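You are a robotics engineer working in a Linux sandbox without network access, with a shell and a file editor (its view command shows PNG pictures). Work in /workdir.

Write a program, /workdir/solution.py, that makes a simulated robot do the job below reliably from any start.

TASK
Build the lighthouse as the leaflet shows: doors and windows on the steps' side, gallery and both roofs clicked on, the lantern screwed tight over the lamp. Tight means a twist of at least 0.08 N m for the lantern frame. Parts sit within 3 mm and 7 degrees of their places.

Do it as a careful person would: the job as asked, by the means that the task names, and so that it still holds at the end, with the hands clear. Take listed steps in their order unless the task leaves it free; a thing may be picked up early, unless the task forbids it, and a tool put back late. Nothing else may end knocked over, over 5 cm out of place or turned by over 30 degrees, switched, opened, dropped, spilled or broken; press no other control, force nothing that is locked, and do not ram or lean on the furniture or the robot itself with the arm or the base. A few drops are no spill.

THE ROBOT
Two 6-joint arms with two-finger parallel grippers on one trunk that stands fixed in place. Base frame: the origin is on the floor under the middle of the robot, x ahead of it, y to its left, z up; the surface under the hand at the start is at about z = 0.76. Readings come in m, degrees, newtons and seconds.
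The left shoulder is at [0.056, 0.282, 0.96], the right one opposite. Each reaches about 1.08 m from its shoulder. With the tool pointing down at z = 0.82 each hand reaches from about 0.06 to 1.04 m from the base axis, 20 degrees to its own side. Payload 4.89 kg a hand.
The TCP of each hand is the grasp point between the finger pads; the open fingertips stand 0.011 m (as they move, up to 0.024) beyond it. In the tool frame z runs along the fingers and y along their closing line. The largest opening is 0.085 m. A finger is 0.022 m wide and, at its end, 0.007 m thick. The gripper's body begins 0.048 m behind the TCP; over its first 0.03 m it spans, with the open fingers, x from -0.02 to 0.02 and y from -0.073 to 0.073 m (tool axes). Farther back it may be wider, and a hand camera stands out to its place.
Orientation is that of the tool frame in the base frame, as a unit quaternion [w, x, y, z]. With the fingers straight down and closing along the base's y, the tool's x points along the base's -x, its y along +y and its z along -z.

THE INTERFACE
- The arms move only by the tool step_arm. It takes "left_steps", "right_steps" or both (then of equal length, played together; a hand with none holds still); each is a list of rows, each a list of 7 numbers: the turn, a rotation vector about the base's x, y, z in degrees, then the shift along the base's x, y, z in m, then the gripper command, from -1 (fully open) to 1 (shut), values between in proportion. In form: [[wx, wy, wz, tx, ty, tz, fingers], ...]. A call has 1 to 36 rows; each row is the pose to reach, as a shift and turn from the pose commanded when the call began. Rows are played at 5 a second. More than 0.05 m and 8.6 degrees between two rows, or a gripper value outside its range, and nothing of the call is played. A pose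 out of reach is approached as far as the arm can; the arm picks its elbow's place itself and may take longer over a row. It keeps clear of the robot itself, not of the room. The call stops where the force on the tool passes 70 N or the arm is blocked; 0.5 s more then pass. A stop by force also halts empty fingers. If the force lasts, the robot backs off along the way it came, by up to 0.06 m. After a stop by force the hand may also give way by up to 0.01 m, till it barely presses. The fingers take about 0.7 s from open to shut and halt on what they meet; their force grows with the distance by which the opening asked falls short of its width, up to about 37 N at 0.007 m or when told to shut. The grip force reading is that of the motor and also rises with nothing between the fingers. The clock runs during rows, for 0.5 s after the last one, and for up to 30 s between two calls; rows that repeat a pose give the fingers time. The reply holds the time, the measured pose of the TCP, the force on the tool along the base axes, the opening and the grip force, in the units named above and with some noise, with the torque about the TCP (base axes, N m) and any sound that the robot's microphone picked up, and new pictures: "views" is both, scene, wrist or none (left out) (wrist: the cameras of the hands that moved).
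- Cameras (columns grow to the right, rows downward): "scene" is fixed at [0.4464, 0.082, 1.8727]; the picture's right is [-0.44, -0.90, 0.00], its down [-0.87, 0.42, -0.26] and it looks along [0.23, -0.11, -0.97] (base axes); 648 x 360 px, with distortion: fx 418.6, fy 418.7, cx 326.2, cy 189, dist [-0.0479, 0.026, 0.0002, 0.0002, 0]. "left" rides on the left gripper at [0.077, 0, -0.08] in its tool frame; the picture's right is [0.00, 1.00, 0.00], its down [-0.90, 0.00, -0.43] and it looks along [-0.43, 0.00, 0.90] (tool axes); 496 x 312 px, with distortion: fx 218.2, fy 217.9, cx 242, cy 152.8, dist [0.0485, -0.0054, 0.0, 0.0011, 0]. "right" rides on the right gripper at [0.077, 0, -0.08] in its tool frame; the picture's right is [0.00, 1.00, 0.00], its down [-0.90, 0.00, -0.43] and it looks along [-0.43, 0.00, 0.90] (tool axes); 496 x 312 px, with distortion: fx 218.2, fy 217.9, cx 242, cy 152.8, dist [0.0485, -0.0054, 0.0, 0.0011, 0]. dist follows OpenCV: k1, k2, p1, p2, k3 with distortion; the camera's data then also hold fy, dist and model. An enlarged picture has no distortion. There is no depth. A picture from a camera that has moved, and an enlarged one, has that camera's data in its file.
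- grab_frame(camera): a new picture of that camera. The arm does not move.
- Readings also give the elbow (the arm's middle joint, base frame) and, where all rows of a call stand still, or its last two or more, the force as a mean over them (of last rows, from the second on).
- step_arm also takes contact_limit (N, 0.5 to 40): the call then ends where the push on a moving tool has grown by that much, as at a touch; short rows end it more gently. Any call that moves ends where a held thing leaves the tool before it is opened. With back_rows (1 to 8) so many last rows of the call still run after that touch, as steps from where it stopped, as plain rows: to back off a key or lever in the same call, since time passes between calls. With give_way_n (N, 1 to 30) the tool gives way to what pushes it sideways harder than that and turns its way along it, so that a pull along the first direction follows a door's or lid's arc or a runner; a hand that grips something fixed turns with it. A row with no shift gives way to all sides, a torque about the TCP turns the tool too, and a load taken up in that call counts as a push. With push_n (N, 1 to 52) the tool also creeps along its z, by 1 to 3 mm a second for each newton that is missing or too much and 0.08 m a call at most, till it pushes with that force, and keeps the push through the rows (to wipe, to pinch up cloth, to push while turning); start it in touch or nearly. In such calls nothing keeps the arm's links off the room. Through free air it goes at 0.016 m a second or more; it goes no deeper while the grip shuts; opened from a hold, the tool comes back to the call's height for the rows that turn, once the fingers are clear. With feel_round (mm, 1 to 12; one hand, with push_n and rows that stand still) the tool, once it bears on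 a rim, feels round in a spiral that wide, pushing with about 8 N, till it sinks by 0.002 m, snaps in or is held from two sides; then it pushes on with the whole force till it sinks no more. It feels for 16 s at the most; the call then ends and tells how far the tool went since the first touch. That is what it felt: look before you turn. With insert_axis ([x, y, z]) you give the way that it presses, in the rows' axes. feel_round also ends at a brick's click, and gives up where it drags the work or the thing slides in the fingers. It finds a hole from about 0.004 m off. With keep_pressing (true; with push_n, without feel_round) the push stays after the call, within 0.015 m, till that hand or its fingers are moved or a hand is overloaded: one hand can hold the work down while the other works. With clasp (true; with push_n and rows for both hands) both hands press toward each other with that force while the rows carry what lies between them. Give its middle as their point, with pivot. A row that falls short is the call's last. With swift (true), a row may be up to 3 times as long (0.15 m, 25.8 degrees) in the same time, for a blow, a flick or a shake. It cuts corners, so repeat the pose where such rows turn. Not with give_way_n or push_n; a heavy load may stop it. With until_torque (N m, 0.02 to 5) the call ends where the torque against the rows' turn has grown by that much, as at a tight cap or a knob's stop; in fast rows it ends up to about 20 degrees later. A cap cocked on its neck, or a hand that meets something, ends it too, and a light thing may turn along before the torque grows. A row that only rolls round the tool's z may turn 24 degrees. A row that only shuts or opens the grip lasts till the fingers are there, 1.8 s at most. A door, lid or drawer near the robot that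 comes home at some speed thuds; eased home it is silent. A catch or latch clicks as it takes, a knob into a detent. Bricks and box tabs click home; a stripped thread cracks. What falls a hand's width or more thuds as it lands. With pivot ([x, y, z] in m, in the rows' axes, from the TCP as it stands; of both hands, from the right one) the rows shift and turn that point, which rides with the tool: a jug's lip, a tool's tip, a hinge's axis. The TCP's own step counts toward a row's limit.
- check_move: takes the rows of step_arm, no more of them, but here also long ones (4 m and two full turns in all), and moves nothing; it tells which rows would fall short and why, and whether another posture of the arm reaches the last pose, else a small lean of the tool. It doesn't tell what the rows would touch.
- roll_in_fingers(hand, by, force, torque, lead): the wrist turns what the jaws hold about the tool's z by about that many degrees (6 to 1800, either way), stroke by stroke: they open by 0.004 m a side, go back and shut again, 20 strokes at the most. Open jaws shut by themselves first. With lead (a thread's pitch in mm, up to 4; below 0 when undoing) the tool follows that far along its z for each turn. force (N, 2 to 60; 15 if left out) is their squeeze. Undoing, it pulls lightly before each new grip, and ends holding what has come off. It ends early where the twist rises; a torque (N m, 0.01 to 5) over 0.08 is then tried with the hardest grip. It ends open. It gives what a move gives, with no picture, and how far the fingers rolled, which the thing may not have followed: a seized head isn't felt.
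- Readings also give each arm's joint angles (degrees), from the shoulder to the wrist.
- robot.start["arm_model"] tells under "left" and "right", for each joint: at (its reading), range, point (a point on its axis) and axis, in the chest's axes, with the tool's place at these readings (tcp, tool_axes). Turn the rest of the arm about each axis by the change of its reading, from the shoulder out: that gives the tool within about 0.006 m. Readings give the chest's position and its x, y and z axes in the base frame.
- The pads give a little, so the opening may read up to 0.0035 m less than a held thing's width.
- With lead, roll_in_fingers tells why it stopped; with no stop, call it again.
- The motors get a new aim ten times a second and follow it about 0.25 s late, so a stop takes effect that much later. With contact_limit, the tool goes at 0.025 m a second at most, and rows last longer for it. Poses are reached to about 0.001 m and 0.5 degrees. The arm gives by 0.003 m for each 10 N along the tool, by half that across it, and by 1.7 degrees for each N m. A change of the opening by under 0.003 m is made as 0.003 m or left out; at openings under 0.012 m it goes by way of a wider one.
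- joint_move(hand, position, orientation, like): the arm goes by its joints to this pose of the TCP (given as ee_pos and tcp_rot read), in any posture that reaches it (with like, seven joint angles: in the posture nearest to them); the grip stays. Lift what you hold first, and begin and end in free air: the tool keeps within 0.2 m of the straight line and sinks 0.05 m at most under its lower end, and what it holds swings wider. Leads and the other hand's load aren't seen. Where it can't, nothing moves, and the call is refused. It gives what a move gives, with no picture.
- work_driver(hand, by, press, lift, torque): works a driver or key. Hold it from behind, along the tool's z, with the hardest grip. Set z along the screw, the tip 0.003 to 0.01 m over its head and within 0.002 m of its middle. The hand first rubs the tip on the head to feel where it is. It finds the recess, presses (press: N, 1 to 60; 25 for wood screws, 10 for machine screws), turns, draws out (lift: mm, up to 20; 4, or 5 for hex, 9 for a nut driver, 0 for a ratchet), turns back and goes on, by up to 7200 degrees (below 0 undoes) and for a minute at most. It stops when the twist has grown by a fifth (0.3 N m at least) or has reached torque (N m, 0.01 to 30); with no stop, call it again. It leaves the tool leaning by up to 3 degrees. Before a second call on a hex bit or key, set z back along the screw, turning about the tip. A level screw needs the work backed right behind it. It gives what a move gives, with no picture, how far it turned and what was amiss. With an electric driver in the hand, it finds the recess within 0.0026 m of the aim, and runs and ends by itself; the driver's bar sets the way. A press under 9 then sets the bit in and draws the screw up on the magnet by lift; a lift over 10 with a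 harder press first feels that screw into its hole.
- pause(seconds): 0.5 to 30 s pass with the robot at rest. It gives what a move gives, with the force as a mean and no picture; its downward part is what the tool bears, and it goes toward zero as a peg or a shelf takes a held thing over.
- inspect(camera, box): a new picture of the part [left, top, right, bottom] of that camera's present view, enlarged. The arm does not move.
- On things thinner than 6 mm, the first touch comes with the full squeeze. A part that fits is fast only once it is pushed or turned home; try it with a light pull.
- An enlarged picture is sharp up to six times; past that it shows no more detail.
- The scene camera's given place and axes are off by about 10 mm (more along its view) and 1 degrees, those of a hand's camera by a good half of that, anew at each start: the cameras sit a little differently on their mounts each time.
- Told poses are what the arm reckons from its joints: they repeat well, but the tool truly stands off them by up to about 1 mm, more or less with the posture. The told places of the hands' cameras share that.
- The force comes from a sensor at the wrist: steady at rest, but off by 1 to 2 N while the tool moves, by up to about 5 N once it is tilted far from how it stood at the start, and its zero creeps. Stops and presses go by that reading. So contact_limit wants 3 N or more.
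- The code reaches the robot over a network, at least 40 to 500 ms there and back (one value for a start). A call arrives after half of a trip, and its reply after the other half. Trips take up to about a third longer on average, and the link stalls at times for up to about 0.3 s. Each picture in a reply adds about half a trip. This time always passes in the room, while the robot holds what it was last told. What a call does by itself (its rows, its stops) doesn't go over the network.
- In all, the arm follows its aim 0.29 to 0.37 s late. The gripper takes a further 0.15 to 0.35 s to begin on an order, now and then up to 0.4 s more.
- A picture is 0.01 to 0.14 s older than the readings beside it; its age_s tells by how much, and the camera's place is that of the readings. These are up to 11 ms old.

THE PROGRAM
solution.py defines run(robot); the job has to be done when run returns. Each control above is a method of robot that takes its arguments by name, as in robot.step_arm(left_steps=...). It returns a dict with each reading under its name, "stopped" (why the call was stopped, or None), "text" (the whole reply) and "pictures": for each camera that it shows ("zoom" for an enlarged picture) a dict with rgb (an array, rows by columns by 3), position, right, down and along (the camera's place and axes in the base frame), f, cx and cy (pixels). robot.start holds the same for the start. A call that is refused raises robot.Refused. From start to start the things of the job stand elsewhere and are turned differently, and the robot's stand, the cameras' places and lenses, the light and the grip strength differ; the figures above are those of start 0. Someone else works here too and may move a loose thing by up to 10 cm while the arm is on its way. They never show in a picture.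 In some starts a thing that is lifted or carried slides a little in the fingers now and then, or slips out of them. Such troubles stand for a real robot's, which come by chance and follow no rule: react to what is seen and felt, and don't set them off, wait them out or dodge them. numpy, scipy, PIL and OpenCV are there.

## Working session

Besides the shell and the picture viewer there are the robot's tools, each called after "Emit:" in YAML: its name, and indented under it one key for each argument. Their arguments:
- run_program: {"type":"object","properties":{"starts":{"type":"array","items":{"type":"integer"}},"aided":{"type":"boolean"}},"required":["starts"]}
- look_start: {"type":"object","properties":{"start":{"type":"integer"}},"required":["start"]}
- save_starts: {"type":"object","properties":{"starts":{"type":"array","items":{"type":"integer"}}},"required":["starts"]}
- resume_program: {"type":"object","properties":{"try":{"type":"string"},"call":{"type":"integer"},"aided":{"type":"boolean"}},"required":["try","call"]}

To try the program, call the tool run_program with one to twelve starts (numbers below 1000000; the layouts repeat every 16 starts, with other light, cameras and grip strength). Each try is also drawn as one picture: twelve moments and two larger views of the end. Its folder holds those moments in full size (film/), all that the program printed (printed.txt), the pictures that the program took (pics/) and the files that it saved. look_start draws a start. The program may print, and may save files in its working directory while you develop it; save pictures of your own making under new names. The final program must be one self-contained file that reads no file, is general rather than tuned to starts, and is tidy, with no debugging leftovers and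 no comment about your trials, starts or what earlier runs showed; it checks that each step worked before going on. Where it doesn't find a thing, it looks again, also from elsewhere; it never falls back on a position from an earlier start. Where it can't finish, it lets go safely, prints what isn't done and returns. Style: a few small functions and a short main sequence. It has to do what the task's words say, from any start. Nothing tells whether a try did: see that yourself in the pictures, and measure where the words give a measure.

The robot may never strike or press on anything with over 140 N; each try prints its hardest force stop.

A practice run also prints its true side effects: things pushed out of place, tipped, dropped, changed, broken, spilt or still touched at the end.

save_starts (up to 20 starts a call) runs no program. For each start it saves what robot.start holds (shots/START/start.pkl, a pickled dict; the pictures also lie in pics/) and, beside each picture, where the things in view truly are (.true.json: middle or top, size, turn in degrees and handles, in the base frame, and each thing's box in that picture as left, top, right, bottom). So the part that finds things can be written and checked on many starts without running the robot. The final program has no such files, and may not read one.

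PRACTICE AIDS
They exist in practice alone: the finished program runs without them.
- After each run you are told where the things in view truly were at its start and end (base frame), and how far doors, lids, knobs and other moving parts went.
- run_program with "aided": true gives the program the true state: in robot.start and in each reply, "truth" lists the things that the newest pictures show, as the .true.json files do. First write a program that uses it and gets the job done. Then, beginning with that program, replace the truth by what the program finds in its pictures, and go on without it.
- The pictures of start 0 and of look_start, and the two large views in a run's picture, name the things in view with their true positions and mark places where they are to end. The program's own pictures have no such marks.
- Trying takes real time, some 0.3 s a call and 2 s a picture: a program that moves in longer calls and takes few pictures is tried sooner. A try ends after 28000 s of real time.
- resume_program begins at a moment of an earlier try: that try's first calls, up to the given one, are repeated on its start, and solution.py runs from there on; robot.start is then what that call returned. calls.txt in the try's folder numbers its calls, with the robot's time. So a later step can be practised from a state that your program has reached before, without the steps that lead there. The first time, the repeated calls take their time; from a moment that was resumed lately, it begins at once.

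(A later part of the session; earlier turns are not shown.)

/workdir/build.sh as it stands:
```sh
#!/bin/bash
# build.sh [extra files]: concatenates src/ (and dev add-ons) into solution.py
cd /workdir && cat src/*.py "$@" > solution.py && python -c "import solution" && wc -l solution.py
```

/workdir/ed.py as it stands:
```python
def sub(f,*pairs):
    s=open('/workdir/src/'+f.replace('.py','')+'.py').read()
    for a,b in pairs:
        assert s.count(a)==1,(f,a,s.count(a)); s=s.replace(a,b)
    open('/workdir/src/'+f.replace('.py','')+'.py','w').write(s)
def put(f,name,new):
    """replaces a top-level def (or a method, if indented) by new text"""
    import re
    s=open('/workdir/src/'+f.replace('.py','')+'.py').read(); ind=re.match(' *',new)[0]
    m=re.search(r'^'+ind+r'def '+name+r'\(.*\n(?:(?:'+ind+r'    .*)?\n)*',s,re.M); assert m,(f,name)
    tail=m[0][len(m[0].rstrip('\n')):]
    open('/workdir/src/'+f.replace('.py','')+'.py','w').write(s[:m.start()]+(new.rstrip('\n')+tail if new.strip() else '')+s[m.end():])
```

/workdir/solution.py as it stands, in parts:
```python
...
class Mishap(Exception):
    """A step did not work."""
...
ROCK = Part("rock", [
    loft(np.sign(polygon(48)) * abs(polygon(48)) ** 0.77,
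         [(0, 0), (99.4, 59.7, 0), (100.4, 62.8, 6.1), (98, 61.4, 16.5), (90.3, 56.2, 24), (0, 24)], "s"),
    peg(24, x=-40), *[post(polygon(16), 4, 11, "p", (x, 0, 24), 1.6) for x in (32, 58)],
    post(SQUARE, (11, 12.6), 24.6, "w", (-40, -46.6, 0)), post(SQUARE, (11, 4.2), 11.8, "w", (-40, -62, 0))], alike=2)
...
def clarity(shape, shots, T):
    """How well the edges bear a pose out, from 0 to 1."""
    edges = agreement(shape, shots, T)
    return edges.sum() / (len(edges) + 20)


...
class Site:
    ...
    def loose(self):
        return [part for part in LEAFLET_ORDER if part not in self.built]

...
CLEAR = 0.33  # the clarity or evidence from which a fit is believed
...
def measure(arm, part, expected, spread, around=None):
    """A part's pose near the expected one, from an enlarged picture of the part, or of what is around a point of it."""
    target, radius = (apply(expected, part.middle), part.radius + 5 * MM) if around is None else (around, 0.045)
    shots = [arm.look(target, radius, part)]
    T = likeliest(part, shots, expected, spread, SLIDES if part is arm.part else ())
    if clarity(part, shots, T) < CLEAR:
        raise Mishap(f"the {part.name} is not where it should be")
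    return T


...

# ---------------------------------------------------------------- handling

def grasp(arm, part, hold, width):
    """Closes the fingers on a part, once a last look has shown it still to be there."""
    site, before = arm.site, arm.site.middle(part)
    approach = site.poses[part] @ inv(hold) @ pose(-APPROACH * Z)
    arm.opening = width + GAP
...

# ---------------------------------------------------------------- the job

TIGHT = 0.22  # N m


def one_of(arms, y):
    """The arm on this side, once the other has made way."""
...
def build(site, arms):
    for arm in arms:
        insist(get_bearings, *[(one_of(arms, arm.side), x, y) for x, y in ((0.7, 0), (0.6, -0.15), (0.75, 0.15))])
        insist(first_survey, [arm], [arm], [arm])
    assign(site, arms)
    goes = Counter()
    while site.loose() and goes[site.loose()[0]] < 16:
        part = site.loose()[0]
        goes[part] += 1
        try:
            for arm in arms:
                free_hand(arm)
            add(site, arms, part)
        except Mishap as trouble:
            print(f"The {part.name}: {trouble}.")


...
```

View /workdir/v/a.png

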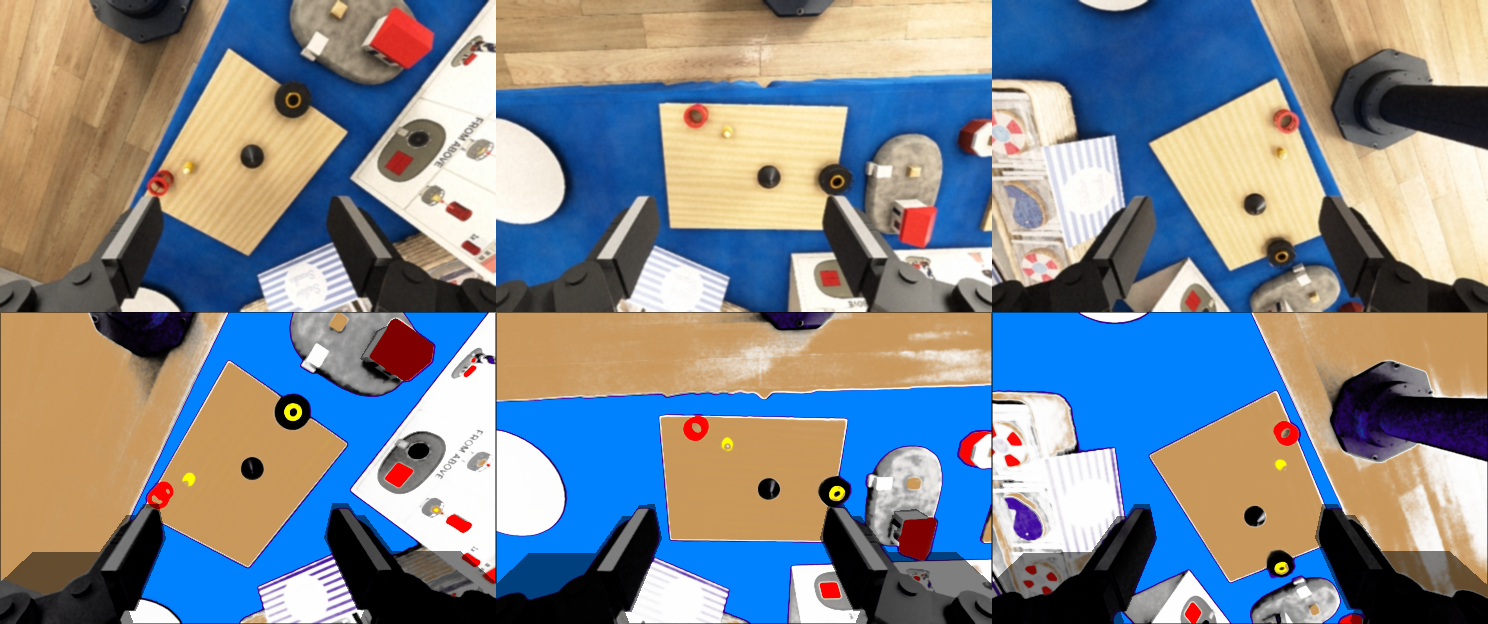

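```bash
cd /workdir && export OMP_NUM_THREADS=1 && cat > e.py <<'E'
from ed import *
sub('g_find',('''    if clarity(part, shots, T) < CLEAR:
        raise Mishap(f"the {part.name}''','''    if clarity(part, shots, T) < (0.2 if part is ROCK else CLEAR):  # the rock has few sharp edges
        raise Mishap(f"the {part.name}'''),
('''    """A part's pose near the expected one, from an enlarged picture of the part, or of what is around a point of it."""''',
'''    """A part's pose near the expected one, from an enlarged picture of it, or of what is around a point of it."""'''))
sub('h_job',('''TIGHT = 0.22  # N m


''',''),('''# ---------------------------------------------------------------- handling

''','''# ---------------------------------------------------------------- handling

TIGHT = 0.22  # N m


'''),('''    goes = Counter()
    while site.loose() and goes[site.loose()[0]] < 16:''','''    goes = Counter()
    while site.loose() and goes[site.loose()[0]] < GOES:'''),
('''# ---------------------------------------------------------------- the job

''','''# ---------------------------------------------------------------- the job

GOES = 16  # at each part, before giving up


'''))
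E
python e.py && ./build.sh && awk 'length>120' solution.py; grep -n "#" solution.py | grep -v -- "-----" | sed 's/.*#/#/'; grep -nE "open\(|pickle|truth|TRACE|print" solution.py; md5sum solution.py; cp solution.py old/final_019.py; sed -n '/---- the job/,$p' solution.py | head -30
```

```text
1368 solution.py
# white, navy, red, black, yellow, stone, pale wood, cloth
# the widest opening; half a finger's width
# how the boards look in the light in which the paints look like this:
# a shot's maps: of each paint, of each mixed with THING, of any loose thing
# parts, with the points at which a close look did not find them
# the jaws open by GAP round a part, and come straight from APPROACH away
# from the shoulder to the forearm's end, with the elbow a little bent
# roll and lean
# the clarity or evidence from which a fit is believed
# how far a held part may have slid down in the fingers
# the rock has few sharp edges
# N m
# pushing leaves the arm's aim deeper than the tool
# at each part, before giving up
# a hand at the end of its reach has too short a stroke
1261:            print(f"Trying again: {trouble}.")
1356:            print(f"The {part.name}: {trouble}.")
1366:            print(f"Gave up: {trouble}.")
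1368:    print(f"Not done: {missing}." if missing else "The lighthouse is built.")
b096efe80844ba93ebacf019f69ec249  solution.py
# ---------------------------------------------------------------- the job

GOES = 16  # at each part, before giving up


def one_of(arms, y):
    """The arm on this side, once the other has made way."""
    left, right = arms
    arm, other = (left, right) if y > 0 else (right, left)
    other.park()
    return arm


def insist(step, *variants):
    """Tries a step with one set of arguments after another, until it works."""
    for variant in variants[:-1]:
        try:
            return step(*variant)
        except Mishap as trouble:
            print(f"Trying again: {trouble}.")
    return step(*variants[-1])


def get_bearings(arm, x, y):
    arm.site.poses.pop(ROCK, None)
    arm.mount[:] = np.eye(4)
    spot_rock(arm, x, y)
    calibrate(arm)
```

Emit:
run_program:
  starts: [80,81,82,83,84,86,87,88,91,92,93,94]

```text
start 80: the program ran to its end; ended at 885 s after 353 calls; force stops 0; side effects: none; picture: runs/019_start80/film.png
truly, at the start (base frame, m): lighthouse rock middle [0.702, 0.063, 0.778], turned 33.0 degrees; brick plinth middle [0.74, 0.389, 0.79], turned -65.0 degrees; wide tower drum middle [0.735, 0.285, 0.801], turned -121.0 degrees; middle tower drum middle [0.638, 0.277, 0.801], turned -159.0 degrees; narrow tower drum middle [0.648, 0.496, 0.8], turned -102.0 degrees; little lamp middle [0.657, -0.346, 0.787], turned 44.0 degrees; cottage middle [0.735, -0.408, 0.788], turned 125.0 degrees; gallery middle [0.718, -0.148, 0.782], turned 119.0 degrees; lantern frame middle [0.812, -0.393, 0.787], turned -173.0 degrees; pointed lantern roof middle [0.734, -0.221, 0.787], turned 16.0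 degrees; cottage roof middle [0.727, -0.32, 0.781], turned 157.0 degrees; lighthouse parts board middle [0.708, -0.285, 0.764], turned -88.0 degrees; lighthouse parts board middle [0.696, 0.363, 0.764], turned -91.0 degrees; striped menu card middle [0.927, -0.404, 0.799], turned -121.0 degrees; side plate middle [0.68, -0.69, 0.77], turned -90.0 degrees
truly, at the end (base frame, m): lighthouse rock middle [0.702, 0.063, 0.778], turned 33.0 degrees; brick plinth middle [0.667, 0.043, 0.805], turned 31.0 degrees; wide tower drum middle [0.667, 0.043, 0.846], turned 33.0 degrees; middle tower drum middle [0.667, 0.043, 0.898], turned 33.0 degrees; narrow tower drum middle [0.667, 0.043, 0.949], turned 32.0 degrees; cottage middle [0.739, 0.089, 0.803], turned 33.0 degrees; gallery middle [0.667, 0.043, 0.983], turned 173.0 degrees; lantern frame middle [0.667, 0.043, 1.008], turned 164.0 degrees; pointed lantern roof middle [0.667, 0.042, 1.038], turned 49.0 degrees; cottage roof middle [0.739, 0.089, 0.827], turned -147.0 degrees; lighthouse parts board middle [0.696, 0.363, 0.764], turned -91.0 degrees; side plate middle [0.68, -0.69, 0.77], turned -90.0 degrees
The lighthouse is built.

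start 81: the program ran to its end; ended at 1098 s after 397 calls; force stops 0; side effects: none; picture: runs/019_start81/film.png
truly, at the start (base frame, m): lighthouse rock middle [0.637, -0.028, 0.778], turned 178.0 degrees; brick plinth middle [0.672, 0.366, 0.79], turned 129.0 degrees; wide tower drum middle [0.628, 0.141, 0.801], turned 105.0 degrees; middle tower drum middle [0.565, 0.226, 0.801], turned 53.0 degrees; narrow tower drum middle [0.457, 0.317, 0.778], turned -76.0 degrees; little lamp middle [0.678, -0.196, 0.787], turned -52.0 degrees; cottage middle [0.63, -0.209, 0.788], turned -81.0 degrees; gallery middle [0.535, -0.139, 0.778], turned 92.0 degrees; lantern frame middle [0.595, -0.35, 0.787], turned 61.0 degrees; pointed lantern roof middle [0.643, -0.455, 0.787], turned 95.0 degrees; cottage roof middle [0.507, -0.408, 0.781], turned 115.0 degrees; lighthouse parts board middle [0.615, -0.305, 0.764], turned -90.0 degrees; striped menu card middle [0.827, -0.454, 0.799], turned -121.0 degrees; lighthouse parts board middle [0.626, 0.27, 0.764], turned -95.0 degrees; wrapped whale biscuit middle [0.904, -0.485, 0.831], turned -119.0 degrees; wrapped whale biscuit middle [0.904, -0.485, 0.813], turned -119.0 degrees
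truly, at the end (base frame, m): lighthouse rock middle [0.637, -0.028, 0.778], turned 178.0 degrees; brick plinth middle [0.677, -0.03, 0.805], turned 177.0 degrees; wide tower drum middle [0.677, -0.03, 0.846], turned -180.0 degrees; middle tower drum middle [0.677, -0.03, 0.898], turned 179.0 degrees; narrow tower drum middle [0.677, -0.03, 0.949], turned 178.0 degrees; little lamp middle [0.677, -0.031, 1.002], turned -54.0 degrees; cottage middle [0.593, -0.027, 0.803], turned 178.0 degrees; gallery middle [0.677, -0.03, 0.983], turned 38.0 degrees; lantern frame middle [0.677, -0.03, 1.008], turned -19.0 degrees; pointed lantern roof middle [0.677, -0.03, 1.038], turned -156.0 degrees; cottage roof middle [0.593, -0.027, 0.827], turned 178.0 degrees; lighthouse parts board middle [0.615, -0.305, 0.764], turned -90.0 degrees; lighthouse parts board middle [0.626, 0.27, 0.764], turned -95.0 degrees; side plate middle [0.58, 0.74, 0.77], turned -90.0 degrees; side plate middle [0.58, -0.74, 0.77], turned -90.0 degrees; wrapped whale biscuit middle [0.797, 0.547, 0.813], turned -54.0 degrees
The lighthouse is built.

start 82: the program ran to its end; ended at 1060 s after 393 calls; force stops 0; side effects: none; picture: runs/019_start82/film.png
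truly, at the start (base frame, m): lighthouse rock middle [0.684, 0.013, 0.778], turned 1.0 degrees; brick plinth middle [0.535, 0.199, 0.787], turned 141.0 degrees; wide tower drum middle [0.612, 0.466, 0.801], turned 100.0 degrees; middle tower drum middle [0.702, 0.37, 0.801], turned -35.0 degrees; narrow tower drum middle [0.563, 0.295, 0.8], turned 40.0 degrees; little lamp middle [0.567, -0.301, 0.787], turned 138.0 degrees; cottage middle [0.705, -0.317, 0.788], turned -3.0 degrees; gallery middle [0.657, -0.117, 0.782], turned 92.0 degrees; lantern frame middle [0.538, -0.347, 0.787], turned -33.0 degrees; pointed lantern roof middle [0.653, -0.231, 0.787], turned -118.0 degrees; cottage roof middle [0.623, -0.395, 0.781], turned -6.0 degrees; lighthouse parts board middle [0.646, -0.262, 0.764], turned -93.0 degrees; lighthouse parts board middle [0.664, 0.35, 0.764], turned -88.0 degrees; striped menu card middle [0.877, -0.404, 0.799], turned -121.0 degrees
truly, at the end (base frame, m): lighthouse rock middle [0.684, 0.013, 0.778], turned 1.0 degrees; brick plinth middle [0.644, 0.014, 0.805], turned -1.0 degrees; wide tower drum middle [0.644, 0.014, 0.846], turned 3.0 degrees; middle tower drum middle [0.644, 0.014, 0.898], turned 3.0 degrees; narrow tower drum middle [0.644, 0.014, 0.949], turned 1.0 degrees; cottage middle [0.729, 0.017, 0.803], turned 1.0 degrees; gallery middle [0.644, 0.014, 0.983], turned 110.0 degrees; lantern frame middle [0.644, 0.014, 1.008], turned -121.0 degrees; pointed lantern roof middle [0.644, 0.014, 1.038], turned -48.0 degrees; cottage roof middle [0.729, 0.017, 0.827], turned 1.0 degrees; lighthouse parts board middle [0.664, 0.35, 0.764], turned -88.0 degrees; side plate middle [0.63, -0.69, 0.77], turned -90.0 degrees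; lighthouse parts board middle [0.646, -0.262, 0.764], turned -93.0 degrees
The wide drum: the wide drum is not where it should be.
The pointed roof: it is not where it was seen.
The lighthouse is built.

start 83: the program ran to its end; ended at 1217 s after 413 calls; force stops 0; side effects: none; picture: runs/019_start83/film.png
truly, at the start (base frame, m): lighthouse rock middle [0.772, -0.071, 0.778], turned -95.0 degrees; brick plinth middle [0.726, 0.297, 0.79], turned -16.0 degrees; wide tower drum middle [0.714, 0.09, 0.798], turned -123.0 degrees; middle tower drum middle [0.762, 0.191, 0.801], turned 109.0 degrees; narrow tower drum middle [0.739, 0.465, 0.778], turned -2.0 degrees; little lamp middle [0.6, -0.483, 0.787], turned -89.0 degrees; cottage middle [0.801, -0.446, 0.788], turned 168.0 degrees; gallery middle [0.593, -0.283, 0.782], turned -74.0 degrees; lantern frame middle [0.695, -0.245, 0.787], turned -103.0 degrees; pointed lantern roof middle [0.805, -0.329, 0.787], turned -34.0 degrees; cottage roof middle [0.582, -0.403, 0.78], turned 1.0 degrees; lighthouse parts board middle [0.71, -0.361, 0.764], turned -90.0 degrees; striped menu card middle [0.927, -0.504, 0.799], turned -121.0 degrees; wrapped lifebuoy biscuit middle [0.944, -0.637, 0.831], turned -119.0 degrees; wrapped lifebuoy biscuit middle [0.945, -0.636, 0.813], turned -122.0 degrees; wrapped whale biscuit middle [1.004, -0.535, 0.831], turned -119.0 degrees
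truly, at the end (base frame, m): lighthouse rock middle [0.772, -0.071, 0.778], turned -95.0 degrees; brick plinth middle [0.778, -0.031, 0.805], turned -96.0 degrees; wide tower drum middle [0.778, -0.031, 0.846], turned -94.0 degrees; middle tower drum middle [0.778, -0.03, 0.898], turned -94.0 degrees; narrow tower drum middle [0.778, -0.03, 0.949], turned -97.0 degrees; cottage middle [0.77, -0.115, 0.803], turned -95.0 degrees; gallery middle [0.778, -0.03, 0.983], turned 21.0 degrees; lantern frame middle [0.778, -0.03, 1.008], turned -71.0 degrees; pointed lantern roof middle [0.778, -0.03, 1.038], turned -51.0 degrees; cottage roof middle [0.77, -0.115, 0.827], turned 85.0 degrees; lighthouse parts board middle [0.71, -0.361, 0.764], turned -90.0 degrees; side plate middle [0.68, 0.69, 0.77], turned -90.0 degrees
The narrow drum: it slipped out of the fingers.
The narrow drum: it is not where it was seen.
The lighthouse is built.

start 84: the program ran to its end; ended at 1071 s after 370 calls; force stops 0; side effects: none; picture: runs/019_start84/film.png
truly, at the start (base frame, m): lighthouse rock middle [0.67, -0.017, 0.778], turned 23.0 degrees; brick plinth middle [0.641, 0.155, 0.79], turned 102.0 degrees; wide tower drum middle [0.619, 0.294, 0.801], turned -141.0 degrees; middle tower drum middle [0.661, 0.4, 0.801], turned -55.0 degrees; narrow tower drum middle [0.74, 0.431, 0.8], turned -154.0 degrees; little lamp middle [0.611, -0.375, 0.787], turned -66.0 degrees; cottage middle [0.753, -0.43, 0.788], turned 88.0 degrees; gallery middle [0.746, -0.247, 0.782], turned 140.0 degrees; lantern frame middle [0.651, -0.168, 0.787], turned -76.0 degrees; pointed lantern roof middle [0.556, -0.192, 0.787], turned 1.0 degrees; cottage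 roof middle [0.556, -0.458, 0.779], turned 4.0 degrees; lighthouse parts board middle [0.682, 0.305, 0.764], turned -90.0 degrees; lighthouse parts board middle [0.655, -0.299, 0.764], turned -94.0 degrees; striped menu card middle [0.894, 0.356, 0.802], turned -55.0 degrees; wrapped whale biscuit middle [0.919, 0.451, 0.831], turned -53.0 degrees; striped menu card middle [0.877, -0.454, 0.799], turned -121.0 degrees
truly, at the end (base frame, m): lighthouse rock middle [0.67, -0.017, 0.778], turned 23.0 degrees; brick plinth middle [0.632, -0.032, 0.805], turned 22.0 degrees; wide tower drum middle [0.632, -0.032, 0.846], turned 25.0 degrees; middle tower drum middle [0.633, -0.032, 0.898], turned 26.0 degrees; narrow tower drum middle [0.633, -0.032, 0.949], turned 22.0 degrees; cottage middle [0.711, 0.003, 0.803], turned 23.0 degrees; gallery middle [0.633, -0.032, 0.983], turned -114.0 degrees; lantern frame middle [0.633, -0.032, 1.008], turned -53.0 degrees; pointed lantern roof middle [0.633, -0.032, 1.038], turned 149.0 degrees; cottage roof middle [0.711, 0.003, 0.827], turned 23.0 degrees; lighthouse parts board middle [0.655, -0.299, 0.764], turned -94.0 degrees; lighthouse parts board middle [0.682, 0.305, 0.764], turned -90.0 degrees; side plate middle [0.63, 0.74, 0.77], turned -90.0 degrees; side plate middle [0.63, -0.74, 0.77], turned -90.0 degrees
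The cottage roof: the cottage roof is not where it should be.
The lighthouse is built.

start 86: the program ran to its end; ended at 1306 s after 408 calls; force stops 0; side effects: none; picture: runs/019_start86/film.png
truly, at the start (base frame, m): lighthouse rock middle [0.705, 0.14, 0.778], turned -158.0 degrees; brick plinth middle [0.749, 0.485, 0.79], turned -36.0 degrees; wide tower drum middle [0.675, 0.391, 0.801], turned -178.0 degrees; middle tower drum middle [0.751, 0.587, 0.801], turned -23.0 degrees; narrow tower drum middle [0.619, 0.248, 0.778], turned -8.0 degrees; little lamp middle [0.706, -0.3, 0.787], turned -63.0 degrees; cottage middle [0.586, -0.112, 0.786], turned 70.0 degrees; gallery middle [0.72, -0.032, 0.782], turned -167.0 degrees; lantern frame middle [0.802, -0.037, 0.787], turned -93.0 degrees; pointed lantern roof middle [0.802, -0.106, 0.787], turned -161.0 degrees; cottage roof middle [0.632, -0.252, 0.781], turned 173.0 degrees; lighthouse parts board middle [0.715, -0.155, 0.764], turned -90.0 degrees; lighthouse parts board middle [0.728, 0.447, 0.764], turned -94.0 degrees
truly, at the end (base frame, m): lighthouse rock middle [0.705, 0.14, 0.778], turned -158.0 degrees; brick plinth middle [0.742, 0.153, 0.805], turned -160.0 degrees; wide tower drum middle [0.742, 0.153, 0.846], turned -156.0 degrees; middle tower drum middle [0.743, 0.154, 0.898], turned -156.0 degrees; narrow tower drum middle [0.742, 0.153, 0.949], turned -156.0 degrees; little lamp middle [0.743, 0.153, 1.002], turned -64.0 degrees; cottage middle [0.665, 0.121, 0.803], turned -157.0 degrees; gallery middle [0.742, 0.153, 0.983], turned 176.0 degrees; lantern frame middle [0.742, 0.153, 1.008], turned -167.0 degrees; pointed lantern roof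 middle [0.742, 0.153, 1.038], turned 119.0 degrees; cottage roof middle [0.665, 0.121, 0.827], turned -158.0 degrees; side plate middle [0.68, -0.59, 0.77], turned -90.0 degrees; lighthouse parts board middle [0.728, 0.447, 0.764], turned -94.0 degrees
The gallery: the fingers did not close on it as they should.
The lighthouse is built.

start 87: the program ran to its end; ended at 1136 s after 436 calls; force stops 0; side effects: none; picture: runs/019_start87/film.png
truly, at the start (base frame, m): lighthouse rock middle [0.817, -0.048, 0.778], turned -93.0 degrees; brick plinth middle [0.788, 0.364, 0.79], turned 101.0 degrees; wide tower drum middle [0.783, 0.158, 0.801], turned -81.0 degrees; middle tower drum middle [0.686, 0.178, 0.801], turned -140.0 degrees; narrow tower drum middle [0.764, 0.273, 0.8], turned 61.0 degrees; little lamp middle [0.779, -0.308, 0.787], turned -155.0 degrees; cottage middle [0.632, -0.445, 0.787], turned -171.0 degrees; gallery middle [0.802, -0.222, 0.782], turned -139.0 degrees; lantern frame middle [0.837, -0.549, 0.776], turned -7.0 degrees; pointed lantern roof middle [0.643, -0.271, 0.787], turned 96.0 degrees; cottage roof middle [0.732, -0.406, 0.781], turned 166.0 degrees; lighthouse parts board middle [0.738, 0.286, 0.764], turned -90.0 degrees; lighthouse parts board middle [0.757, -0.36, 0.764], turned -88.0 degrees
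truly, at the end (base frame, m): lighthouse rock middle [0.817, -0.048, 0.778], turned -93.0 degrees; brick plinth middle [0.821, -0.008, 0.805], turned -96.0 degrees; wide tower drum middle [0.821, -0.008, 0.846], turned -97.0 degrees; middle tower drum middle [0.82, -0.009, 0.898], turned -96.0 degrees; narrow tower drum middle [0.82, -0.009, 0.949], turned -97.0 degrees; little lamp middle [0.819, -0.009, 1.002], turned -162.0 degrees; cottage middle [0.817, -0.093, 0.803], turned -93.0 degrees; gallery middle [0.82, -0.009, 0.983], turned -116.0 degrees; lantern frame middle [0.82, -0.009, 1.008], turned 113.0 degrees; pointed lantern roof middle [0.82, -0.009, 1.038], turned -141.0 degrees; cottage roof middle [0.817, -0.093, 0.827], turned -93.0 degrees
The lighthouse is built.

start 88: the program ran to its end; ended at 1025 s after 355 calls; force stops 0; side effects: none; picture: runs/019_start88/film.png
truly, at the start (base frame, m): lighthouse rock middle [0.666, 0.152, 0.778], turned -92.0 degrees; brick plinth middle [0.637, 0.455, 0.79], turned 115.0 degrees; wide tower drum middle [0.539, 0.402, 0.801], turned -133.0 degrees; middle tower drum middle [0.617, 0.551, 0.801], turned -53.0 degrees; narrow tower drum middle [0.523, 0.324, 0.8], turned -70.0 degrees; little lamp middle [0.559, -0.126, 0.787], turned 168.0 degrees; cottage middle [0.571, -0.306, 0.788], turned 156.0 degrees; gallery middle [0.66, -0.289, 0.782], turned 18.0 degrees; lantern frame middle [0.581, -0.044, 0.787], turned -30.0 degrees; pointed lantern roof middle [0.643, 0.01, 0.785], turned 93.0 degrees; cottage roof middle [0.526, -0.201, 0.781], turned 23.0 degrees; lighthouse parts board middle [0.59, -0.154, 0.764], turned -90.0 degrees; lighthouse parts board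 middle [0.6, 0.436, 0.764], turned -86.0 degrees; striped menu card middle [0.844, 0.506, 0.802], turned -55.0 degrees; wrapped whale biscuit middle [0.869, 0.601, 0.831], turned -53.0 degrees; wrapped lifebuoy biscuit middle [0.866, 0.6, 0.813], turned -55.0 degrees
truly, at the end (base frame, m): lighthouse rock middle [0.666, 0.152, 0.778], turned -92.0 degrees; brick plinth middle [0.669, 0.192, 0.805], turned -94.0 degrees; wide tower drum middle [0.67, 0.192, 0.846], turned -92.0 degrees; middle tower drum middle [0.67, 0.192, 0.898], turned -91.0 degrees; narrow tower drum middle [0.669, 0.192, 0.949], turned -95.0 degrees; little lamp middle [0.67, 0.193, 1.002], turned 171.0 degrees; cottage middle [0.666, 0.107, 0.803], turned -92.0 degrees; gallery middle [0.669, 0.192, 0.983], turned 40.0 degrees; lantern frame middle [0.669, 0.192, 1.008], turned -61.0 degrees; pointed lantern roof middle [0.669, 0.192, 1.038], turned 123.0 degrees; cottage roof middle [0.666, 0.107, 0.827], turned 88.0 degrees; lighthouse parts board middle [0.6, 0.436, 0.764], turned -86.0 degrees; side plate middle [0.58, -0.59, 0.77], turned -90.0 degrees
The lighthouse is built.

start 91: the program ran to its end; ended at 967 s after 351 calls; force stops 0; side effects: none; picture: runs/019_start91/film.png
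truly, at the start (base frame, m): lighthouse rock middle [0.72, 0.091, 0.778], turned -13.0 degrees; brick plinth middle [0.638, 0.479, 0.79], turned 162.0 degrees; wide tower drum middle [0.769, 0.301, 0.801], turned -113.0 degrees; middle tower drum middle [0.627, 0.374, 0.801], turned 101.0 degrees; narrow tower drum middle [0.653, 0.265, 0.8], turned 143.0 degrees; little lamp middle [0.617, -0.254, 0.787], turned -4.0 degrees; cottage middle [0.723, -0.368, 0.788], turned 110.0 degrees; gallery middle [0.723, -0.092, 0.782], turned 47.0 degrees; lantern frame middle [0.803, -0.104, 0.787], turned -176.0 degrees; pointed lantern roof middle [0.704, -0.21, 0.787], turned 132.0 degrees; cottage roof middle [0.622, -0.312, 0.781], turned -2.0 degrees; lighthouse parts board middle [0.7, -0.23, 0.764], turned -88.0 degrees; lighthouse parts board middle [0.72, 0.388, 0.764], turned -88.0 degrees
truly, at the end (base frame, m): lighthouse rock middle [0.72, 0.091, 0.778], turned -13.0 degrees; brick plinth middle [0.681, 0.102, 0.805], turned -15.0 degrees; wide tower drum middle [0.681, 0.102, 0.846], turned -11.0 degrees; middle tower drum middle [0.681, 0.102, 0.898], turned -11.0 degrees; narrow tower drum middle [0.681, 0.102, 0.949], turned -14.0 degrees; cottage middle [0.765, 0.083, 0.803], turned -12.0 degrees; gallery middle [0.681, 0.102, 0.983], turned 21.0 degrees; lantern frame middle [0.681, 0.102, 1.008], turned 100.0 degrees; pointed lantern roof middle [0.681, 0.102, 1.038], turned 130.0 degrees; cottage roof middle [0.765, 0.083, 0.827], turned -13.0 degrees; side plate middle [0.68, -0.64, 0.77], turned -90.0 degrees; lighthouse parts board middle [0.72, 0.388, 0.764], turned -88.0 degrees
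The lighthouse is built.

start 92: the program ran to its end; ended at 949 s after 358 calls; force stops 0; side effects: none; picture: runs/019_start92/film.png
truly, at the start (base frame, m): lighthouse rock middle [0.77, 0.033, 0.778], turned -89.0 degrees; brick plinth middle [0.761, 0.406, 0.79], turned 121.0 degrees; wide tower drum middle [0.752, 0.281, 0.801], turned -4.0 degrees; middle tower drum middle [0.641, 0.182, 0.801], turned 169.0 degrees; narrow tower drum middle [0.596, 0.329, 0.8], turned -3.0 degrees; little lamp middle [0.829, -0.171, 0.787], turned 127.0 degrees; cottage middle [0.668, -0.316, 0.788], turned -83.0 degrees; gallery middle [0.758, -0.143, 0.78], turned 167.0 degrees; lantern frame middle [0.644, -0.205, 0.787], turned 39.0 degrees; pointed lantern roof middle [0.735, -0.305, 0.787], turned -63.0 degrees; cottage roof middle [0.597, -0.297, 0.781], turned -76.0 degrees; lighthouse parts board middle [0.715, 0.305, 0.764], turned -90.0 degrees; lighthouse parts board middle [0.715, -0.305, 0.764], turned -90.0 degrees
truly, at the end (base frame, m): lighthouse rock middle [0.77, 0.033, 0.778], turned -89.0 degrees; brick plinth middle [0.772, 0.073, 0.805], turned -90.0 degrees; wide tower drum middle [0.772, 0.073, 0.846], turned -88.0 degrees; middle tower drum middle [0.771, 0.073, 0.898], turned -87.0 degrees; narrow tower drum middle [0.771, 0.074, 0.949], turned -89.0 degrees; little lamp middle [0.771, 0.074, 1.002], turned 125.0 degrees; cottage middle [0.773, -0.012, 0.803], turned -89.0 degrees; gallery middle [0.771, 0.074, 0.983], turned 88.0 degrees; lantern frame middle [0.771, 0.074, 1.008], turned 32.0 degrees; pointed lantern roof middle [0.771, 0.074, 1.038], turned -30.0 degrees; cottage roof middle [0.773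, -0.012, 0.827], turned -89.0 degrees; lighthouse parts board middle [0.715, 0.305, 0.764], turned -90.0 degrees; lighthouse parts board middle [0.715, -0.305, 0.764], turned -90.0 degrees
The lighthouse is built.

start 93: the program ran to its end; ended at 1097 s after 404 calls; force stops 0; side effects: none; picture: runs/019_start93/film.png
truly, at the start (base frame, m): lighthouse rock middle [0.646, 0.005, 0.778], turned -62.0 degrees; brick plinth middle [0.574, 0.44, 0.79], turned -1.0 degrees; wide tower drum middle [0.651, 0.171, 0.801], turned -91.0 degrees; middle tower drum middle [0.562, 0.367, 0.801], turned 3.0 degrees; narrow tower drum middle [0.673, 0.313, 0.8], turned 146.0 degrees; little lamp middle [0.812, -0.279, 0.768], turned -90.0 degrees; cottage middle [0.704, -0.441, 0.788], turned 31.0 degrees; gallery middle [0.679, -0.183, 0.782], turned -173.0 degrees; lantern frame middle [0.724, -0.248, 0.787], turned -153.0 degrees; pointed lantern roof middle [0.757, -0.178, 0.787], turned 41.0 degrees; cottage roof middle [0.549, -0.368, 0.781], turned -99.0 degrees; lighthouse parts board middle [0.652, 0.309, 0.764], turned -88.0 degrees; lighthouse parts board middle [0.665, -0.305, 0.764], turned -90.0 degrees; striped menu card middle [0.877, -0.454, 0.799], turned -121.0 degrees; wrapped whale biscuit middle [0.954, -0.485, 0.831], turned -119.0 degrees; wrapped lifebuoy biscuit middle [0.894, -0.587, 0.831], turned -119.0 degrees
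truly, at the end (base frame, m): lighthouse rock middle [0.646, 0.005, 0.778], turned -62.0 degrees; brick plinth middle [0.629, 0.041, 0.805], turned -65.0 degrees; wide tower drum middle [0.629, 0.042, 0.846], turned -63.0 degrees; middle tower drum middle [0.63, 0.041, 0.898], turned -63.0 degrees; narrow tower drum middle [0.63, 0.041, 0.949], turned -64.0 degrees; little lamp middle [0.631, 0.041, 1.002], turned -152.0 degrees; cottage middle [0.669, -0.033, 0.803], turned -62.0 degrees; gallery middle [0.63, 0.041, 0.983], turned -123.0 degrees; lantern frame middle [0.63, 0.041, 1.008], turned 159.0 degrees; pointed lantern roof middle [0.63, 0.041, 1.038], turned 47.0 degrees; cottage roof middle [0.669, -0.033, 0.827], turned -62.0 degrees; lighthouse parts board middle [0.652, 0.309, 0.764], turned -88.0 degrees; lighthouse parts board middle [0.665, -0.305, 0.764], turned -90.0 degrees; side plate middle [0.63, 0.74, 0.77], turned -90.0 degrees; side plate middle [0.63, -0.74, 0.77], turned -90.0 degrees
The narrow drum: the narrow drum is not where it should be.
The lighthouse is built.

start 94: the program ran to its end; ended at 1155 s after 431 calls; force stops 0; side effects: none; picture: runs/019_start94/film.png
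truly, at the start (base frame, m): lighthouse rock middle [0.728, -0.049, 0.778], turned 46.0 degrees; brick plinth middle [0.754, 0.407, 0.79], turned -98.0 degrees; wide tower drum middle [0.607, 0.291, 0.801], turned -68.0 degrees; middle tower drum middle [0.619, 0.374, 0.801], turned 30.0 degrees; narrow tower drum middle [0.599, 0.208, 0.8], turned -178.0 degrees; little lamp middle [0.567, -0.479, 0.768], turned 90.0 degrees; cottage middle [0.729, -0.376, 0.788], turned 6.0 degrees; gallery middle [0.75, -0.292, 0.782], turned -23.0 degrees; lantern frame middle [0.624, -0.231, 0.787], turned 140.0 degrees; pointed lantern roof middle [0.641, -0.386, 0.787], turned 41.0 degrees; cottage roof middle [0.69, -0.492, 0.781], turned 124.0 degrees; lighthouse parts board middle [0.715, 0.255, 0.764], turned -90.0 degrees; lighthouse parts board middle [0.714, -0.351, 0.764], turned -90.0 degrees
truly, at the end (base frame, m): lighthouse rock middle [0.728, -0.049, 0.778], turned 46.0 degrees; brick plinth middle [0.699, -0.076, 0.805], turned 43.0 degrees; wide tower drum middle [0.699, -0.076, 0.846], turned 46.0 degrees; middle tower drum middle [0.699, -0.076, 0.898], turned 46.0 degrees; narrow tower drum middle [0.699, -0.076, 0.949], turned 43.0 degrees; cottage middle [0.758, -0.015, 0.803], turned 46.0 degrees; gallery middle [0.699, -0.076, 0.983], turned 23.0 degrees; lantern frame middle [0.699, -0.076, 1.008], turned 145.0 degrees; pointed lantern roof middle [0.699, -0.076, 1.038], turned -173.0 degrees; cottage roof middle [0.758, -0.015, 0.827], turned -134.0 degrees; lighthouse parts board middle [0.714, -0.351, 0.764], turned -90.0 degrees; side plate middle [0.68, 0.69, 0.77], turned -90.0 degrees
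The cottage: the cottage is not where it should be.
The pointed roof: it slipped out of the fingers.
The lighthouse is built.
```

```bash
cd /workdir && md5sum solution.py old/final_019.py && wc -l solution.py && ls runs | tail -15 && ls runs/019_start83 && for s in 80 81 82 83 84 86 87 88 91 92 93 94; do echo "== $s"; cat runs/019_start$s/printed.txt; done
```

```text
b096efe80844ba93ebacf019f69ec249  solution.py
b096efe80844ba93ebacf019f69ec249  old/final_019.py
1368 solution.py
018_start71
018_start74
018_start79
019_start80
019_start81
019_start82
019_start83
019_start84
019_start86
019_start87
019_start88
019_start91
019_start92
019_start93
019_start94
calls.txt
film
film.png
pics
printed.txt
solution.py
== 80
The lighthouse is built.
== 81
The lighthouse is built.
== 82
The wide drum: the wide drum is not where it should be.
The pointed roof: it is not where it was seen.
The lighthouse is built.
== 83
The narrow drum: it slipped out of the fingers.
The narrow drum: it is not where it was seen.
The lighthouse is built.
== 84
The cottage roof: the cottage roof is not where it should be.
The lighthouse is built.
== 86
The gallery: the fingers did not close on it as they should.
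The lighthouse is built.
== 87
The lighthouse is built.
== 88
The lighthouse is built.
== 91
The lighthouse is built.
== 92
The lighthouse is built.
== 93
The narrow drum: the narrow drum is not where it should be.
The lighthouse is built.
== 94
The cottage: the cottage is not where it should be.
The pointed roof: it slipped out of the fingers.
The lighthouse is built.
```

View /workdir/runs/019_start83/film.png

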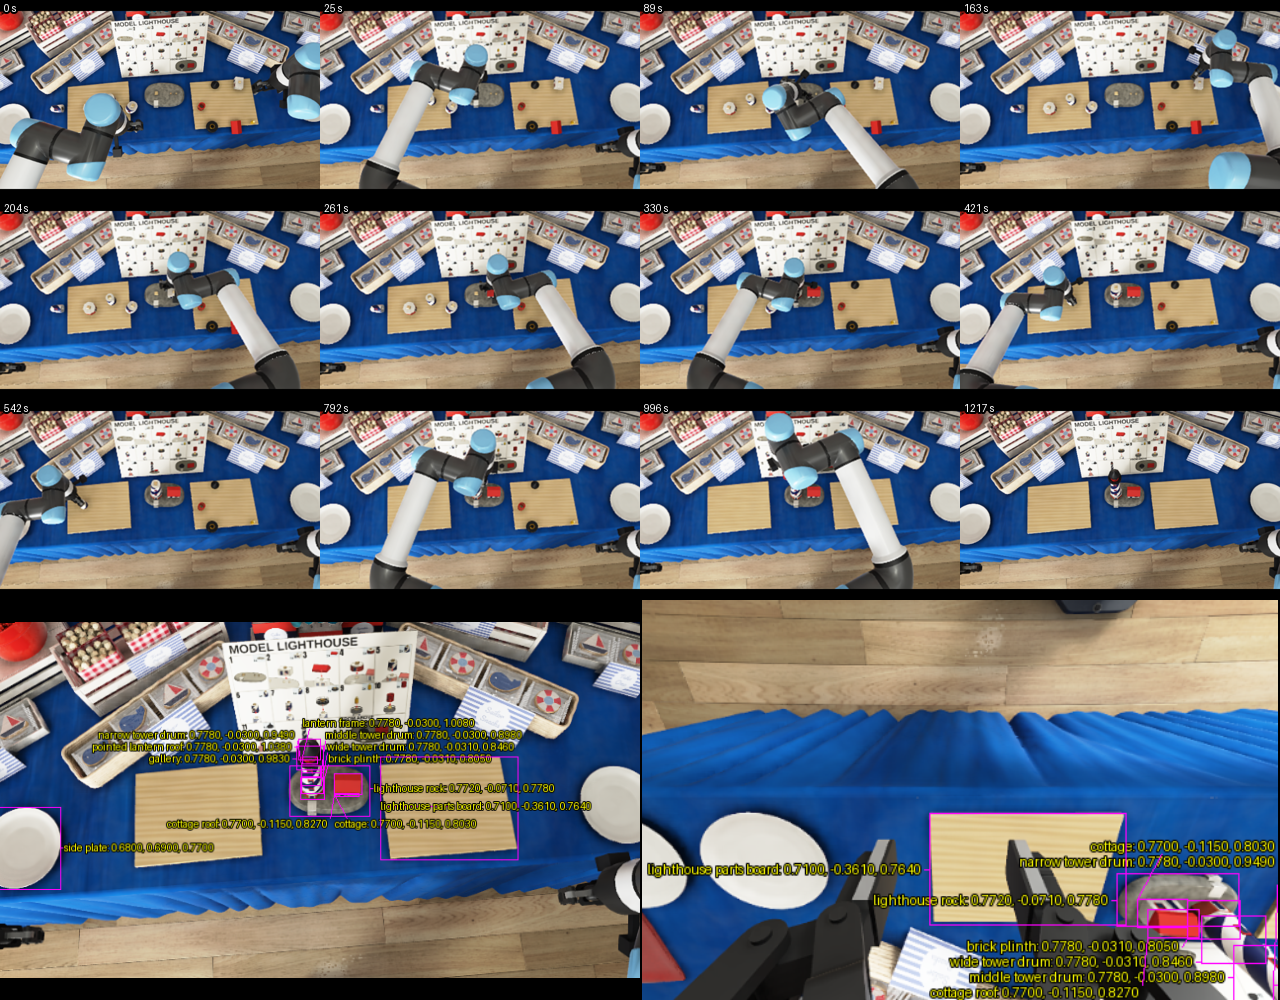

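View /workdir/runs/019_start94/film.png

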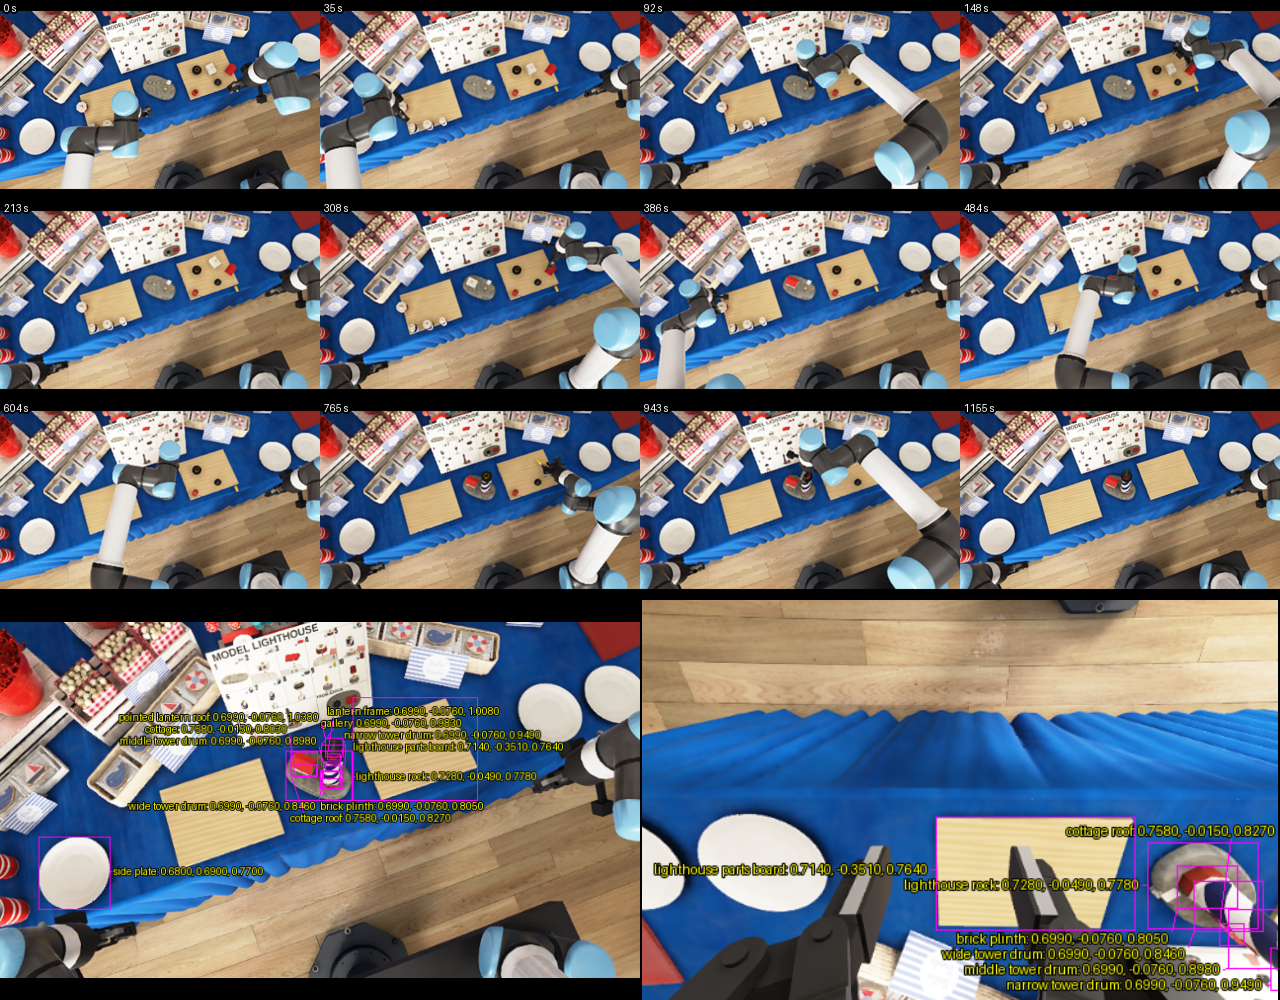

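```bash
cd /workdir && for s in 80 81 82 83 84 86 87 88 91 92 93 94; do cmp solution.py runs/019_start$s/solution.py && echo same $s; done; grep -nE "open\(|np\.load|pickle|imread|imwrite|truth|\.save\(|import " solution.py; grep -niE "start [0-9]|trial|earlier run|debug|TODO" solution.py; python3 -m py_compile solution.py && echo compiles; grep -n "should be" solution.py; tail -60 solution.py
```

```text
same 80
same 81
same 82
same 83
same 84
same 86
same 87
same 88
same 91
same 92
same 93
same 94
6:from collections import Counter
7:from contextlib import suppress
8:from functools import lru_cache
9:from itertools import product
11:import cv2
12:import numpy as np
13:from scipy.ndimage import gaussian_filter, maximum_filter1d
14:from scipy.spatial import ConvexHull
15:from scipy.spatial.transform import Rotation
compiles
495:    """For each edge point that should be in view, how well the pictures show it there (0 to 1)."""
759:        """Goes straight to a pose, where nothing should be met on the way."""
957:        raise Mishap(f"the {part.name} is not where it should be")
1131:        raise Mishap("it is not in the fingers as it should be")
            screw(arm)
    finally:
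        arm.let_go()
    site.fast.add(part)
    site.poses[part] = measure(arm, part, site.settled(part), leeway(1, 2, 1, 4))


def add(site, arms, part):
    """One go at getting a part into its place."""
    if part not in site.poses:
        search(site, arms, part)
    arm = one_of(arms, site.middle(part)[1])
    examine(arm, part)
    to_fasten = part.clicks or part is FRAME
    if not site.is_seated(part) or (to_fasten and part not in site.fast):
        site.fast.discard(part)
        (take_in_place if to_fasten and site.is_seated(part, 0.65 * part.entry) else bring)(arm, part)
        if not arm.part:
            return
        finish(arm)
    if not site.is_seated(part):
        raise Mishap("it does not sit as it should")
    site.poses[part] = site.settled(part)
    if part is FRAME:
        untwist(arm)
    site.built.add(part)


def free_hand(arm):
    if arm.part:
        set_down(arm, way_to_set_down(arm, arm.part, [(0, arm.hold, arm.width)])[2])


def build(site, arms):
    for arm in arms:
        insist(get_bearings, *[(one_of(arms, arm.side), x, y) for x, y in ((0.7, 0), (0.6, -0.15), (0.75, 0.15))])
        insist(first_survey, [arm], [arm], [arm])
    assign(site, arms)
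    goes = Counter()
    while site.loose() and goes[site.loose()[0]] < GOES:
        part = site.loose()[0]
        goes[part] += 1
        try:
            for arm in arms:
                free_hand(arm)
            add(site, arms, part)
        except Mishap as trouble:
            print(f"The {part.name}: {trouble}.")


def run(robot):
    site = Site()
    arms = Arm(robot, site, "left", 1), Arm(robot, site, "right", -1)
    for step, *arguments in [(build, site, arms), *((step, arm) for step in (free_hand, Arm.park) for arm in arms)]:
        try:
            step(*arguments)
        except Mishap as trouble:
            print(f"Gave up: {trouble}.")
    missing = ", ".join(part.name for part in site.loose())
    print(f"Not done: {missing}." if missing else "The lighthouse is built.")
```

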